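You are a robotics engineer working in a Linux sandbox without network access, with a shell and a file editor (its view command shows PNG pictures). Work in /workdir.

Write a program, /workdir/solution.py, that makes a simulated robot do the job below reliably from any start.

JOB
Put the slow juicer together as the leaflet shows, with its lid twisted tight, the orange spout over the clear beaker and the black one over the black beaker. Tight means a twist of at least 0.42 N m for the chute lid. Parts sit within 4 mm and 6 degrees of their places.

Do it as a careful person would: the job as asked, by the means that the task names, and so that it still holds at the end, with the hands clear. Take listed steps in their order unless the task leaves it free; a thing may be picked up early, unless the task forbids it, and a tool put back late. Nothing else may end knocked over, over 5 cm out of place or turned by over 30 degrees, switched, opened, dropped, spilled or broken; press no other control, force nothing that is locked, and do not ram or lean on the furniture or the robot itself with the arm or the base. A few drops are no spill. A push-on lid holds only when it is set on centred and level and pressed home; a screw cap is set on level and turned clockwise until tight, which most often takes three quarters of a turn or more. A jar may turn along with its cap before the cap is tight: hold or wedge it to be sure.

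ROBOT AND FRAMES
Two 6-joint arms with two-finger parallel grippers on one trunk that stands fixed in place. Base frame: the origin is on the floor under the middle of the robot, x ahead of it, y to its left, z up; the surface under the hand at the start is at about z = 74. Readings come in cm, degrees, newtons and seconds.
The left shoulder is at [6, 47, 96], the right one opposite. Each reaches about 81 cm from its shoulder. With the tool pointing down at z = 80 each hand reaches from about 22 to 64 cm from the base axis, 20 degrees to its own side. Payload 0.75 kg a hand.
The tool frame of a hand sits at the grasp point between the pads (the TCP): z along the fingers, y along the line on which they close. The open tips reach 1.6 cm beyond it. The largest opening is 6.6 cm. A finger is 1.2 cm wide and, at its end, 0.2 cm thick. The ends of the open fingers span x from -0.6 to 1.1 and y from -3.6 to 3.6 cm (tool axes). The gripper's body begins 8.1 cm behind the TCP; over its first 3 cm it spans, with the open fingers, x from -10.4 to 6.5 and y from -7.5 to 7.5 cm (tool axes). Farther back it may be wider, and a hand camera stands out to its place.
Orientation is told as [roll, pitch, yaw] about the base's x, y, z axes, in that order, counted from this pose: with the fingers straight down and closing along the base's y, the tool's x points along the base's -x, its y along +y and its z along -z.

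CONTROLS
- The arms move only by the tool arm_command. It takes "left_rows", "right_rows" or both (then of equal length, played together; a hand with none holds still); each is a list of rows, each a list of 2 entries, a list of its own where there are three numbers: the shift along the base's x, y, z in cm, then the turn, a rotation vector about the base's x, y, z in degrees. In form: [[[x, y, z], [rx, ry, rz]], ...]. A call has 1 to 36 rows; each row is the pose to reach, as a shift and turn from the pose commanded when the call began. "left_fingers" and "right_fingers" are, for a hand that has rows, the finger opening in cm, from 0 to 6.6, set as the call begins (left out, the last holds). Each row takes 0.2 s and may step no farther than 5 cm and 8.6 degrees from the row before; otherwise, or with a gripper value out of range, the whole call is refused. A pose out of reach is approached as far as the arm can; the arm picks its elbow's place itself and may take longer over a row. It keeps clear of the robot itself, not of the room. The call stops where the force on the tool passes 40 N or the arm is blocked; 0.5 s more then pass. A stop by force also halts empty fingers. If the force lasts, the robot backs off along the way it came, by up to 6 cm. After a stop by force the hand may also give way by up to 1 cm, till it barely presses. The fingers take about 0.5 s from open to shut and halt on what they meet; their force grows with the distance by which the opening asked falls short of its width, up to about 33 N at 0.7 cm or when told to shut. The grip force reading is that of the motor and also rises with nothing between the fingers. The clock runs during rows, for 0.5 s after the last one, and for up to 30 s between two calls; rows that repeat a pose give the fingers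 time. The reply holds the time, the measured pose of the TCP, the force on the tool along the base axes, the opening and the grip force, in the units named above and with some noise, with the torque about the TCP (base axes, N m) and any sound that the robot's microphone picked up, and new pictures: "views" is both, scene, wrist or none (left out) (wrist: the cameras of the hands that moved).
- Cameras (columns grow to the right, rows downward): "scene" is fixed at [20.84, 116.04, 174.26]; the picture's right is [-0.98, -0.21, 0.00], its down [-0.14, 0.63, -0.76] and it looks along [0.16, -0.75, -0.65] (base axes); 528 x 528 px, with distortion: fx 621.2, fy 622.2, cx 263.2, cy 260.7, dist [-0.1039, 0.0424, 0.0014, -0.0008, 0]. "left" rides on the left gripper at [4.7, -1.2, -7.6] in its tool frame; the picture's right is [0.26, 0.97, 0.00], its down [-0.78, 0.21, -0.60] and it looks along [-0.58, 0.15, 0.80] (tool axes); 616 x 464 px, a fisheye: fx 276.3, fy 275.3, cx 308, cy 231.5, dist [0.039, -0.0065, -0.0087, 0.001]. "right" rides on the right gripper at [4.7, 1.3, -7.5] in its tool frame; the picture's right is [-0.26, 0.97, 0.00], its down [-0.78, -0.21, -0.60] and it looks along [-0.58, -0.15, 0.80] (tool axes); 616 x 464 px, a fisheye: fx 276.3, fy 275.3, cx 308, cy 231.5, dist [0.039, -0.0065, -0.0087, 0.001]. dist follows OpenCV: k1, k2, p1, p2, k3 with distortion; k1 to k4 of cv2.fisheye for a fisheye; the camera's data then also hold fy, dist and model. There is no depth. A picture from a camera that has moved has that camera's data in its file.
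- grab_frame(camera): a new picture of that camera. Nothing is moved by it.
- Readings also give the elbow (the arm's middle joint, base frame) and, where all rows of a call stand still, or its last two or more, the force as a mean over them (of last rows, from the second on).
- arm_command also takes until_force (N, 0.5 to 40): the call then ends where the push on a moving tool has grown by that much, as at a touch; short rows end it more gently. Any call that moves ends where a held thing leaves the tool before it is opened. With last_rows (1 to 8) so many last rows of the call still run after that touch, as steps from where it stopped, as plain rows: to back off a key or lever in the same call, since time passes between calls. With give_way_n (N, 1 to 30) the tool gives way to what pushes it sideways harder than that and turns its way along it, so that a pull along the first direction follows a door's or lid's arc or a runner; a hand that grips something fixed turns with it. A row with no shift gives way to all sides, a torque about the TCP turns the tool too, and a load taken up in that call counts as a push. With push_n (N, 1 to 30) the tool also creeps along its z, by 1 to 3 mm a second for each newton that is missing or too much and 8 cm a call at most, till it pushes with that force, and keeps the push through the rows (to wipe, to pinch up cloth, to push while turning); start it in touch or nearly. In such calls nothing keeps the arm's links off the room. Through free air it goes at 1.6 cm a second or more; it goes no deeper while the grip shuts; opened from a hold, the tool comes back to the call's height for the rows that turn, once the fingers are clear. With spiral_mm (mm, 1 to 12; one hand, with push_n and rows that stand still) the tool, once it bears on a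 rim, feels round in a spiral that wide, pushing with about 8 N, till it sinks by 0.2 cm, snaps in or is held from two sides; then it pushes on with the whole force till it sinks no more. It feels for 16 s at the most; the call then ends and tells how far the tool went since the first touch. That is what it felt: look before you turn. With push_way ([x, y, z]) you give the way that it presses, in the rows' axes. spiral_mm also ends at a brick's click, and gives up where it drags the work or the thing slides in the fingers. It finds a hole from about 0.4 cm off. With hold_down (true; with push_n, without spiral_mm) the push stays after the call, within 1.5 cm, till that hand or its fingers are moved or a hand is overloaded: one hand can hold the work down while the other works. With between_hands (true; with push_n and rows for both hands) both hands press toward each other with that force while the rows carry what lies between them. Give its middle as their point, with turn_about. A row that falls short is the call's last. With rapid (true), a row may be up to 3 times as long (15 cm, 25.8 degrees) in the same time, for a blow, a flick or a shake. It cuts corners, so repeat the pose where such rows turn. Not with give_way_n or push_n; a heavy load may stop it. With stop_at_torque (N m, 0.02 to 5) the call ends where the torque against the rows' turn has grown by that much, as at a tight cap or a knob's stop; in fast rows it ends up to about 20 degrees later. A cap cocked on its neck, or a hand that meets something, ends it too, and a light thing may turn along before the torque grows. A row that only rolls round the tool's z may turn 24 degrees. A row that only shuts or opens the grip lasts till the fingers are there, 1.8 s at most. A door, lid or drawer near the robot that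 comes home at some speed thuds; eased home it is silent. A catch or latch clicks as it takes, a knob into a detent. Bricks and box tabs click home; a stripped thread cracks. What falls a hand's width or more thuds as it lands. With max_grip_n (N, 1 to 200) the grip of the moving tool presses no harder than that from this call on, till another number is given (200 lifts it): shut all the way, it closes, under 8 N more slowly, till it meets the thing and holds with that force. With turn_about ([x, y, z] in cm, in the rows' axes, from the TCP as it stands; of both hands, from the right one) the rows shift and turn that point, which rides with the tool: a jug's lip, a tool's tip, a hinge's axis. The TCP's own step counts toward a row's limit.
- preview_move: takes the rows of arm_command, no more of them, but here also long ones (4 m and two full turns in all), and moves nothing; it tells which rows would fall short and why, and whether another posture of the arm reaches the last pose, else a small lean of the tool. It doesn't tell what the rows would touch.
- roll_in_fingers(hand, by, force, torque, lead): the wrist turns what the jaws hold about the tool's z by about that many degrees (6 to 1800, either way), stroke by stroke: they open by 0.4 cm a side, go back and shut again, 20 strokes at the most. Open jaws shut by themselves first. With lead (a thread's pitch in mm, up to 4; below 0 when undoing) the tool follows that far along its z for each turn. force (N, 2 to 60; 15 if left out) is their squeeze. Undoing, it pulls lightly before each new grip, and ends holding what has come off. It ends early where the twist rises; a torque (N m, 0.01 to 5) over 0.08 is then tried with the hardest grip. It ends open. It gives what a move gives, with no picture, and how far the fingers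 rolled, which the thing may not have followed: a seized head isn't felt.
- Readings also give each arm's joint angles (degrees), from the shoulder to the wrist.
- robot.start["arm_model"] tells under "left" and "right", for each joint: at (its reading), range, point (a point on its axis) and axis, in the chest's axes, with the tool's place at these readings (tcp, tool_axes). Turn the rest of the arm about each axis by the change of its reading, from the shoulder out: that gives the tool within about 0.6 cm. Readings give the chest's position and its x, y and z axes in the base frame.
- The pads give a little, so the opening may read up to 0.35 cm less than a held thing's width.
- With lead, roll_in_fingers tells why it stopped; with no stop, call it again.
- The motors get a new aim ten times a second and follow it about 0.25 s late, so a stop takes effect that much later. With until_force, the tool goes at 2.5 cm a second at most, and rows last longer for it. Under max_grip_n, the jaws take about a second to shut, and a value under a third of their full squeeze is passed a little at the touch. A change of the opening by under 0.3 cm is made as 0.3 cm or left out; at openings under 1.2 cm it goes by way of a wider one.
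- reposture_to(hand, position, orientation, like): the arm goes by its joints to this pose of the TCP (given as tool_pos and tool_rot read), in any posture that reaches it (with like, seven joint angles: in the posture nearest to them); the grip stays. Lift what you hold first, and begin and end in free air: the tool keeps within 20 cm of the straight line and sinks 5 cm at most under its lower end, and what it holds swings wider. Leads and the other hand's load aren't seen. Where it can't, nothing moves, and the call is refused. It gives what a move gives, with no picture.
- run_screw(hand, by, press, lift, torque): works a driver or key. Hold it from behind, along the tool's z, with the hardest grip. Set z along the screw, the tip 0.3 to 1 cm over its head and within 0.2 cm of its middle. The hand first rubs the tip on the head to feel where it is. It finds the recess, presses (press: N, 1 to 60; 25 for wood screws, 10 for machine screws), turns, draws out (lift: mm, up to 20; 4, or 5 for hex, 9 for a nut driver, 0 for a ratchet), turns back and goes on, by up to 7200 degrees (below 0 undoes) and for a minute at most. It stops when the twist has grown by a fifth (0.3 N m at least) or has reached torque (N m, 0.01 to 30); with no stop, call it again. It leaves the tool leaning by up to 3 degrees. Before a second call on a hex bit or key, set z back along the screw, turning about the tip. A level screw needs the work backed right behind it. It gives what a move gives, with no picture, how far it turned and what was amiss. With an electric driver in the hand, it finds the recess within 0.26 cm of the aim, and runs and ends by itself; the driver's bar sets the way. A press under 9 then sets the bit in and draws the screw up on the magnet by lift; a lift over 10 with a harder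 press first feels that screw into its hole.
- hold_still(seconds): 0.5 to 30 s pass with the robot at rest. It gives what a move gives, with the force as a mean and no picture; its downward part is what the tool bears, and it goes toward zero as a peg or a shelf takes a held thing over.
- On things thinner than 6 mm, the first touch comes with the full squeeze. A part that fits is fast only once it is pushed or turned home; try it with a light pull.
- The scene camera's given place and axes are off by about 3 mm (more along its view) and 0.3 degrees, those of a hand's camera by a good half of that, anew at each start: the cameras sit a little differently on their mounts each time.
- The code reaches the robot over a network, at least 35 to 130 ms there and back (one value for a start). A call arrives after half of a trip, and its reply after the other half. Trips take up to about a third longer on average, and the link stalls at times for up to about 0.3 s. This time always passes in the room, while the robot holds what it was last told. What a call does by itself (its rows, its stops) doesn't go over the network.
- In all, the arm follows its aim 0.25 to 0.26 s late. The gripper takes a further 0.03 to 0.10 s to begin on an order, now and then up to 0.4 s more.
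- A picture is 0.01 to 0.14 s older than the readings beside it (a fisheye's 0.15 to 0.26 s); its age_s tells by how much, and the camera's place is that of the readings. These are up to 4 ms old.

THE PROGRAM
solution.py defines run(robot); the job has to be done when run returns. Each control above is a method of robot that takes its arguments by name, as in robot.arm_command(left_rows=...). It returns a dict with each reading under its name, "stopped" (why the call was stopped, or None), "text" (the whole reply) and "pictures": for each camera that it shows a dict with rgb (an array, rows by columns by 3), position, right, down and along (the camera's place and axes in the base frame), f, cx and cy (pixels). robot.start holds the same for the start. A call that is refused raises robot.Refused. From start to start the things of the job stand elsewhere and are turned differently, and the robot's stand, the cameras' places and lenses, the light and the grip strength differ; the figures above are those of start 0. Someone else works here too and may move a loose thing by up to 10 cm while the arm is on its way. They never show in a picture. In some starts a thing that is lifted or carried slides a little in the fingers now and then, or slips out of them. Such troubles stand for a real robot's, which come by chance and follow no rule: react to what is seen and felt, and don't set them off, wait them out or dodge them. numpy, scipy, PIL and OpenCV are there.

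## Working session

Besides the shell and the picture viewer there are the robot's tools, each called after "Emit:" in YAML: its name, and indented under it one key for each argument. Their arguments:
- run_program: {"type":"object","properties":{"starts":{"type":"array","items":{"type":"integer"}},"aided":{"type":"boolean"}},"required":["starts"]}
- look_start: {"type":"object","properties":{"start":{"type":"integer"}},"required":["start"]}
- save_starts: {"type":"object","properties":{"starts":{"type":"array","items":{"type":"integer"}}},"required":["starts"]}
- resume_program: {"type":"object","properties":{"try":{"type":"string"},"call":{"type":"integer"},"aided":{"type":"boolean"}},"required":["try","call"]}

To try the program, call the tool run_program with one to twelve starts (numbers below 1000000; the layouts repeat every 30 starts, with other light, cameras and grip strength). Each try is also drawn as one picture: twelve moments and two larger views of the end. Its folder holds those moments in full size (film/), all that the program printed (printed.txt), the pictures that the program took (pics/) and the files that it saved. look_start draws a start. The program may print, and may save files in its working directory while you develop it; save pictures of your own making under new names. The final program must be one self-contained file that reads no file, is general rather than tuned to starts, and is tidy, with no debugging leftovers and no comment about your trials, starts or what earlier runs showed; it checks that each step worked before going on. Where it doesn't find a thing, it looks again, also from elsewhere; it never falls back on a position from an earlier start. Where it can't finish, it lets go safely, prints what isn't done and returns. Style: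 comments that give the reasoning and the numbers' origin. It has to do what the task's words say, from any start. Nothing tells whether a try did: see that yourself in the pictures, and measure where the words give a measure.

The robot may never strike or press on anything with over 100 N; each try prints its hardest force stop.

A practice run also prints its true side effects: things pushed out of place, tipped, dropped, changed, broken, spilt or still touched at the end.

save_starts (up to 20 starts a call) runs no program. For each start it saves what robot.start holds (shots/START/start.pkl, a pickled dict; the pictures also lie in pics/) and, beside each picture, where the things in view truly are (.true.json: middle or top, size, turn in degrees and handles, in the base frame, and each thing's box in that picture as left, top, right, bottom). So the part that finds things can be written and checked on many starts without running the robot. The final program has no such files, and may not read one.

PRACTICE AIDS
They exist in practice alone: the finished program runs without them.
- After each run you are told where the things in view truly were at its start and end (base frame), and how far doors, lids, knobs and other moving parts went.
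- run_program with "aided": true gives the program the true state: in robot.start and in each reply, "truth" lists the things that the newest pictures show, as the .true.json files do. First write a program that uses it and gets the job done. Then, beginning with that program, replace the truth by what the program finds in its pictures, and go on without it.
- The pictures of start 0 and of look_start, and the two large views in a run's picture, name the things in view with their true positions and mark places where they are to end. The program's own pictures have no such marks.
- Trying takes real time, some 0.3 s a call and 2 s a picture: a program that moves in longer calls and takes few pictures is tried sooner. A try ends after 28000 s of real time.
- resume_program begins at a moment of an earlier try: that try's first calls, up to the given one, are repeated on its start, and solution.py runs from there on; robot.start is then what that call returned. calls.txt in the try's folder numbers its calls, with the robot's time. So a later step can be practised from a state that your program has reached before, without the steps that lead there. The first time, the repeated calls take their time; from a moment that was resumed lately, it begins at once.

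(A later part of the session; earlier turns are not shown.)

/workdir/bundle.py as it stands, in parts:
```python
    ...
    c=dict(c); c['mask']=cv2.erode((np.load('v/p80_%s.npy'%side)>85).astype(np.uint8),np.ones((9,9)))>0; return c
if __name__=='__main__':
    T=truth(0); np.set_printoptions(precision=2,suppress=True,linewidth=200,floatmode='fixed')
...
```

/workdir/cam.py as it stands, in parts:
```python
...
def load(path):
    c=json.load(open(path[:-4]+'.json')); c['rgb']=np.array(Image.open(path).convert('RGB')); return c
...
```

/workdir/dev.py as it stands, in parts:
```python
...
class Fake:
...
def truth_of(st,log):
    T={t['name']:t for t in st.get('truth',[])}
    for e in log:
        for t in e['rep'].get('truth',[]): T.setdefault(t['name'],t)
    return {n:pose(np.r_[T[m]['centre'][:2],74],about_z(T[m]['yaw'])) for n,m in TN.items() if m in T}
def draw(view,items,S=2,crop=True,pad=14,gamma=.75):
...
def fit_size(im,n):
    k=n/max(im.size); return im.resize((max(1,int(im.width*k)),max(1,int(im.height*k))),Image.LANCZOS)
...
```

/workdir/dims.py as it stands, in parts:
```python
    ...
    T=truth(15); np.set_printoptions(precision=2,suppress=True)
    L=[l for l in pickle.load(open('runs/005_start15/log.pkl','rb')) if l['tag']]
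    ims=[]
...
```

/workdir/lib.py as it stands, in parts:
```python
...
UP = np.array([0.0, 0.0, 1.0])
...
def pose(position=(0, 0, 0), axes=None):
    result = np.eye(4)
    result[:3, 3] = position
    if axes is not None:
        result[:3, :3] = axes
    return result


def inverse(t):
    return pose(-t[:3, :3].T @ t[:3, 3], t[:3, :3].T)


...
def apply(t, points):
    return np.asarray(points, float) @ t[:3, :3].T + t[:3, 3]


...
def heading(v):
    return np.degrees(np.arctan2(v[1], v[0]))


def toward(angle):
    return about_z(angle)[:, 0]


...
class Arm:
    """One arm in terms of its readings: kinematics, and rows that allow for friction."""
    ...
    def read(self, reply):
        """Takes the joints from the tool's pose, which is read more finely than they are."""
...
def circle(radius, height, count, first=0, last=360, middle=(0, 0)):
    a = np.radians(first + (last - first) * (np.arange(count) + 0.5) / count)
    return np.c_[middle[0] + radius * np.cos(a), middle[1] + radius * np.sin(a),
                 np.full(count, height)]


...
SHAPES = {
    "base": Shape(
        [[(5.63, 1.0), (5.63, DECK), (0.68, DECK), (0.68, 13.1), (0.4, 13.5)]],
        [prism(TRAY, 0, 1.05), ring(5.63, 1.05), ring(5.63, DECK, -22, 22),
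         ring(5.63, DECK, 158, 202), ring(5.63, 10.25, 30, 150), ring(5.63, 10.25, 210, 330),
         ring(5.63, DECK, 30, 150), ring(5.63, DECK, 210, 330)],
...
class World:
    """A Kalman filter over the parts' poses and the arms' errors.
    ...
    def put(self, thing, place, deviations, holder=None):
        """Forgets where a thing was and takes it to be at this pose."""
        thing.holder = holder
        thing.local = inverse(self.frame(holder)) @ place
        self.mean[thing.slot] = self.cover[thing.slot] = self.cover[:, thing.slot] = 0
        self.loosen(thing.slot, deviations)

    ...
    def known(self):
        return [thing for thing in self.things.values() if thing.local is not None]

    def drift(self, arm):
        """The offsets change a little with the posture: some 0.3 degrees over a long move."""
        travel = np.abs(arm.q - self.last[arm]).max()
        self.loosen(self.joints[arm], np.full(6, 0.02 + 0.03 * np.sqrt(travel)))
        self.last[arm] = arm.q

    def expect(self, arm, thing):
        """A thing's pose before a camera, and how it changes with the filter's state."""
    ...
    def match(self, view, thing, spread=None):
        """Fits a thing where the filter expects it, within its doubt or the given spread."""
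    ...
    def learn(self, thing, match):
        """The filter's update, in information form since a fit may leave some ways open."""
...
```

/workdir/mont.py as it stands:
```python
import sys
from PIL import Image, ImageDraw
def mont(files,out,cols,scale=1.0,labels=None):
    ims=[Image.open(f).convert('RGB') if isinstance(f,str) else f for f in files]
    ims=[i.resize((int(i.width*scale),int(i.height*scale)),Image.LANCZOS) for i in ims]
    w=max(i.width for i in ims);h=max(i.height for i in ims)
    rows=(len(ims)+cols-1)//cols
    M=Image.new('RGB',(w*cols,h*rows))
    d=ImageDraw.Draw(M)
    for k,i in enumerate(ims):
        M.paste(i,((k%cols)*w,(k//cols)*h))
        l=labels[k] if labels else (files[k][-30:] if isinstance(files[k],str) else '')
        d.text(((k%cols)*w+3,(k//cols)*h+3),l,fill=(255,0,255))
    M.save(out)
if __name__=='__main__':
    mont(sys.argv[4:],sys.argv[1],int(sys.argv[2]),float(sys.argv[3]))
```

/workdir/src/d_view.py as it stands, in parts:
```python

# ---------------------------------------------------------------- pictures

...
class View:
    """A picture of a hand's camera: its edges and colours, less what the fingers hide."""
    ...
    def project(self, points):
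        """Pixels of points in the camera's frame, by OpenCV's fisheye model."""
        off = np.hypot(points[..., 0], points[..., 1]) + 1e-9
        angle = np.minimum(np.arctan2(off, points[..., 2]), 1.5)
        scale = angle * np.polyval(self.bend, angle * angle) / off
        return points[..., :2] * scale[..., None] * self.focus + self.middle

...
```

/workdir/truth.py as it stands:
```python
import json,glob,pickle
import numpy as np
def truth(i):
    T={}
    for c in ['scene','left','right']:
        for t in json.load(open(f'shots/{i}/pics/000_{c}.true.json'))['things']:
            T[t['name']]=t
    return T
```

View /workdir/v/a.png

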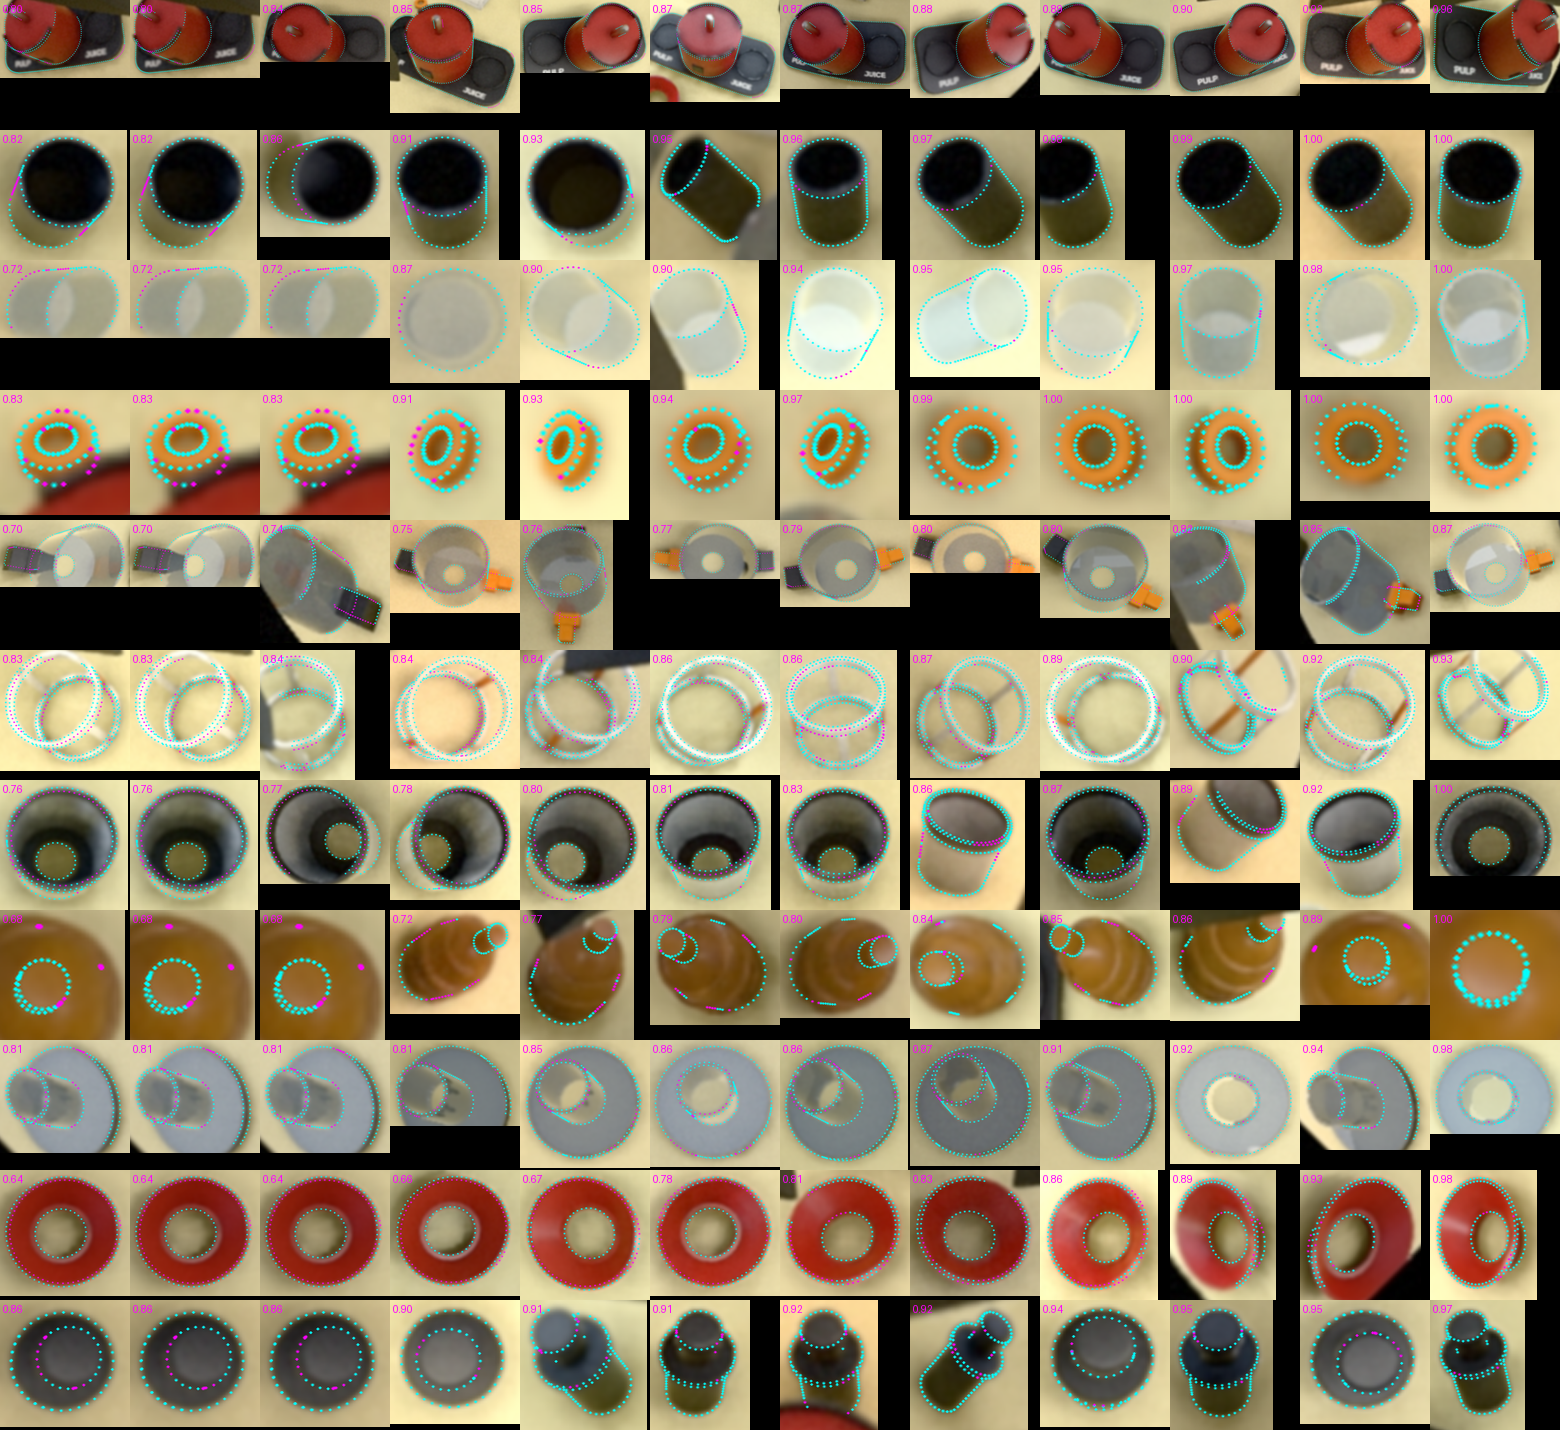

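```bash
cd /workdir; cat > t3.py <<'EOF'
from dev import *
import truth as tr
V={n:[] for n in SHAPES}
def feed(st,log,T):
    arms={s:Arm(Fake(st),s) for s in('left','right')}; W=World(list(arms.values()))
    for n in T: W.put(W.things[n],T[n],[.05,.05,.03,.1,.1,.5])
    for e in log:
        a=arms[e['side']]; p=e['rep']['pictures'][a.side]
        if 'q' in e: a.q=e['q']
        else: a.read(e['rep'])
        W.drift(a); v=View(p,a)
        for th in sorted(W.known(),key=lambda t:-t.shape.reach):
            m=W.match(v,th)
            if m.shown>.4 and m.count>20 and m.share>.55:
                W.learn(th,m); V[th.name].append((np.linalg.norm(m.pose[:3,3]),v,m,W.expect(a,th)[0],p))
st,log=pickle.load(open('runs/008_start0/log.pkl','rb')); feed(st,log,truth_of(st,log))
st=pickle.load(open('shots/15/start.pkl','rb')); st['truth']=list(tr.truth(15).values()); log=pickle.load(open('runs/005_start15/log.pkl','rb')); feed(st,log,truth_of(st,[]))
for n in V: V[n].sort(key=lambda x:x[0])
def ortho(v,p,T,o,ex,ey,w,h,k=30):
    U,Vv=np.meshgrid(np.arange(0,w,1/k),np.arange(h,0,-1/k)); P=np.array(o)+U[...,None]*np.array(ex)+Vv[...,None]*np.array(ey)
    uv=v.project(apply(T,P)).astype(np.float32); im=cv2.remap(p['rgb'],uv,None,cv2.INTER_CUBIC); im=(255*(im/255.)**.65).astype(np.uint8)
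    for x in range(int(w)+1):
        for y in range(int(h)+1): cv2.circle(im,(int(x*k),int((h-y)*k)),1,(0,255,255),-1)
    return Image.fromarray(im)
if __name__=='__main__':
    ims=[];lab=[]
    for n,c in (('chamber',6),('auger',5),('lid',3),('funnel',3),('pusher',3),('base',4)):
        for d,v,m,g,p in V[n][:c]: ims.append(fit_size(draw(v,[m],S=3,pad=8),262)); lab.append('%.0f %.2f'%(d,m.share))
    mont(ims,'v/a.png',6,1,labels=lab)
EOF
python t3.py
```

```text
Traceback (most recent call last):
  File "/workdir/t3.py", line 17, in <module>
    st=pickle.load(open('shots/15/start.pkl','rb')); st['truth']=list(tr.truth(15).values()); log=pickle.load(open('runs/005_start15/log.pkl','rb')); feed(st,log,truth_of(st,[]))
                                                                                                                                                      ~~~~^^^^^^^^^^^^^^^^^^^^^^^^
  File "/workdir/t3.py", line 8, in feed
    a=arms[e['side']]; p=e['rep']['pictures'][a.side]
                         ~~~~~~~~~~~~~~~~~~~~^^^^^^^^
KeyError: 'left'
```

View /workdir/v/a.png

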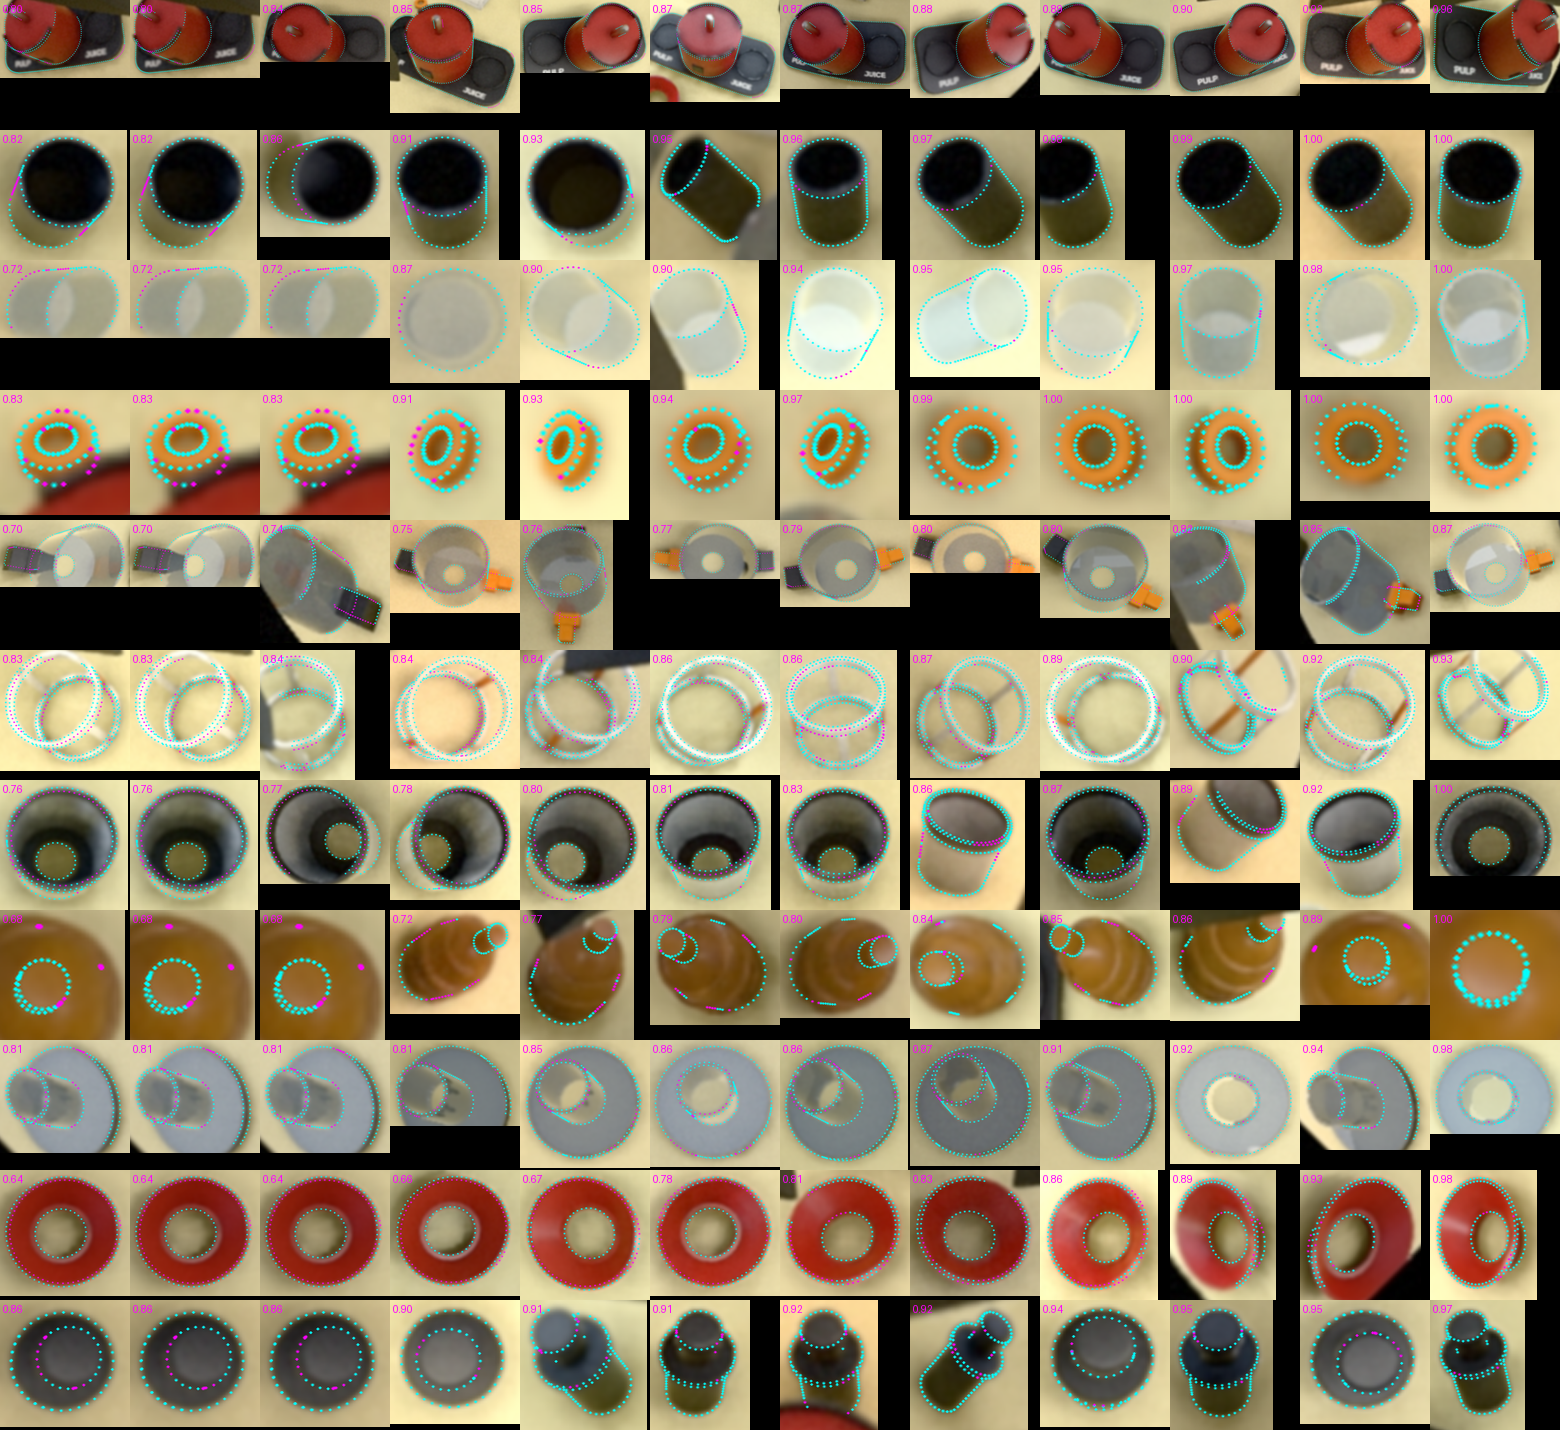

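```bash
cd /workdir; rm v/a.png; sed -i "s/        a=arms\[e\['side'\]\]; p=e/        if e['side'] not in e['rep']['pictures']: continue\n        a=arms[e['side']]; p=e/" t3.py; python t3.py
```

```text
(no output)
```

View /workdir/v/a.png

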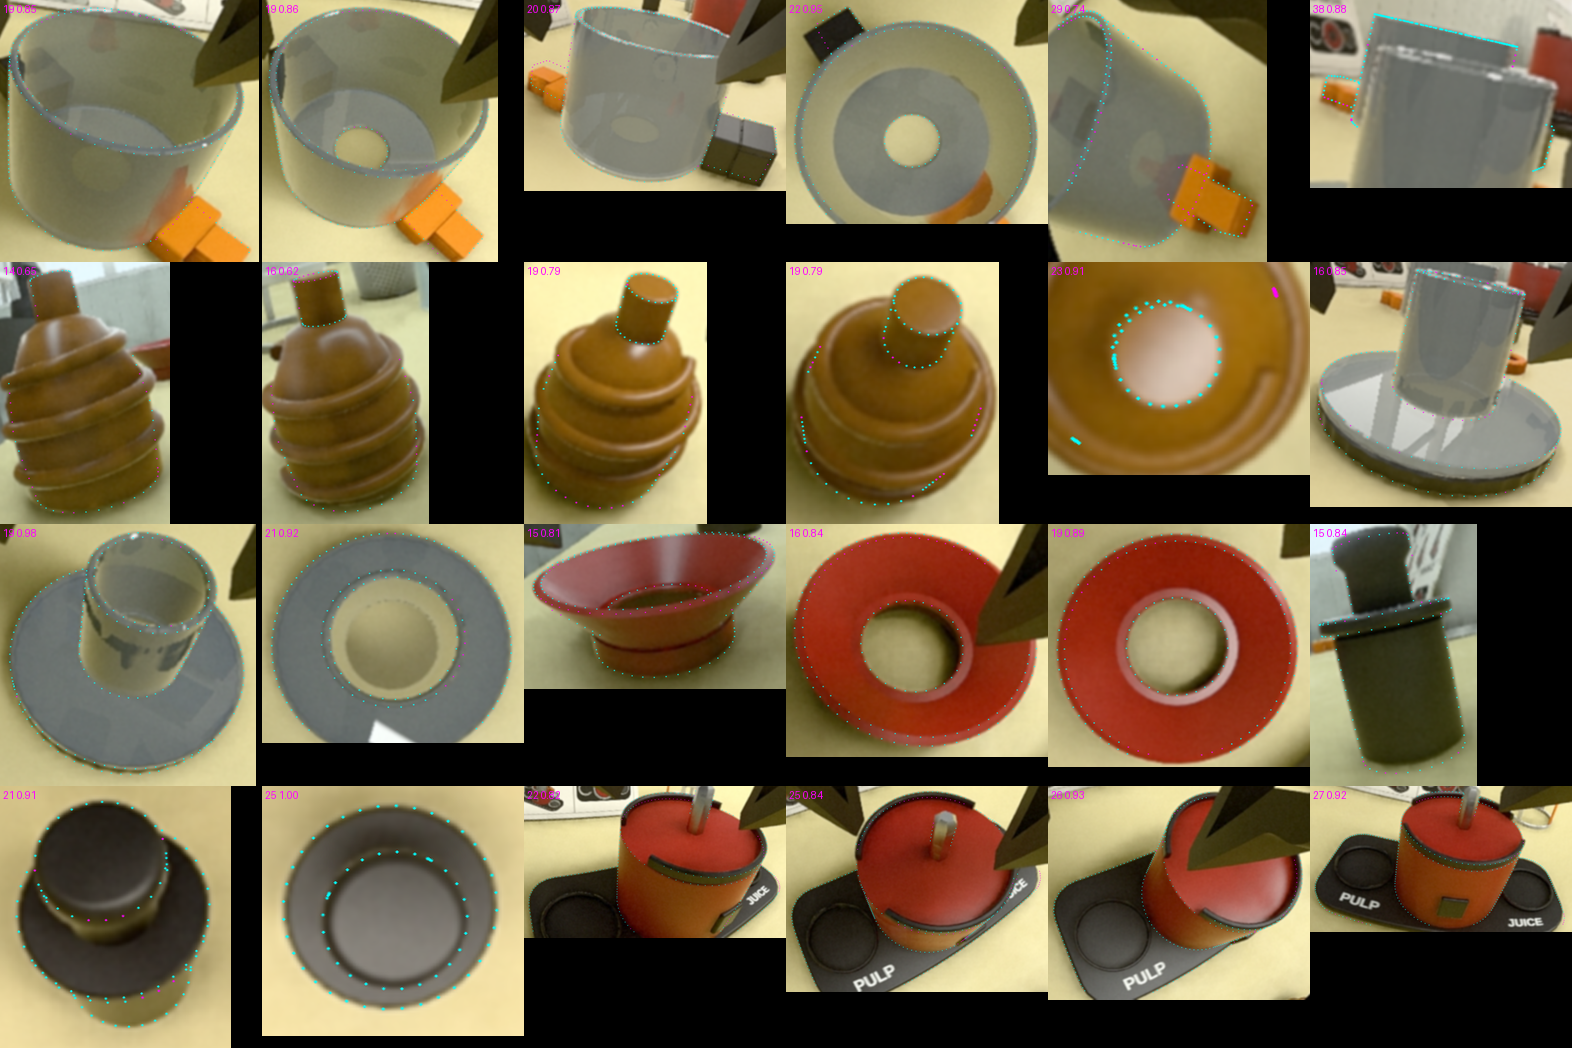

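```bash
cd /workdir; rm v/a.png; cat > t4.py <<'EOF'
from t3 import *
ims=[];lab=[]
def side(n,i,w,h,k):
    d,v,m,g,p=V[n][i]; eye=inverse(g)[:3,3]; ex=toward(heading(eye)+90)
    ims.append(ortho(v,p,g,-ex*w/2-UP,ex,UP,w,h,k)); lab.append('%s el %.0f d%.0f'%(n,np.degrees(np.arctan2(eye[2]-3,np.hypot(*eye[:2]))),d))
side('auger',0,8,10,36); side('auger',1,8,10,36); side('pusher',0,8,10,36); side('funnel',0,10,6,36)
d,v,m,g,p=V['chamber'][2]; print(inverse(g)[:3,3]); sg=np.sign(inverse(g)[1,3])
ims.append(ortho(v,p,g,[-10,sg*1.2,-1],[1,0,0],UP,6,6,55)); lab.append('black side')
ims.append(ortho(v,p,g,[4,sg*.8,-1],[1,0,0],UP,6,6,55)); lab.append('orange side y.8')
for i in (1,4):
    d,v,m,g,p=V['chamber'][i]; print(inverse(g)[:3,3]); ims.append(ortho(v,p,g,[4,-3,1.5],[1,0,0],[0,1,0],6,6,55)); lab.append('orange top z1.5')
mont(ims,'v/a.png',4,1,labels=lab)
EOF
python t4.py
```

```text
[-4.79 15.98 11.03]
[ 5.64 -7.48 16.90]
[22.28  2.55 18.73]
```

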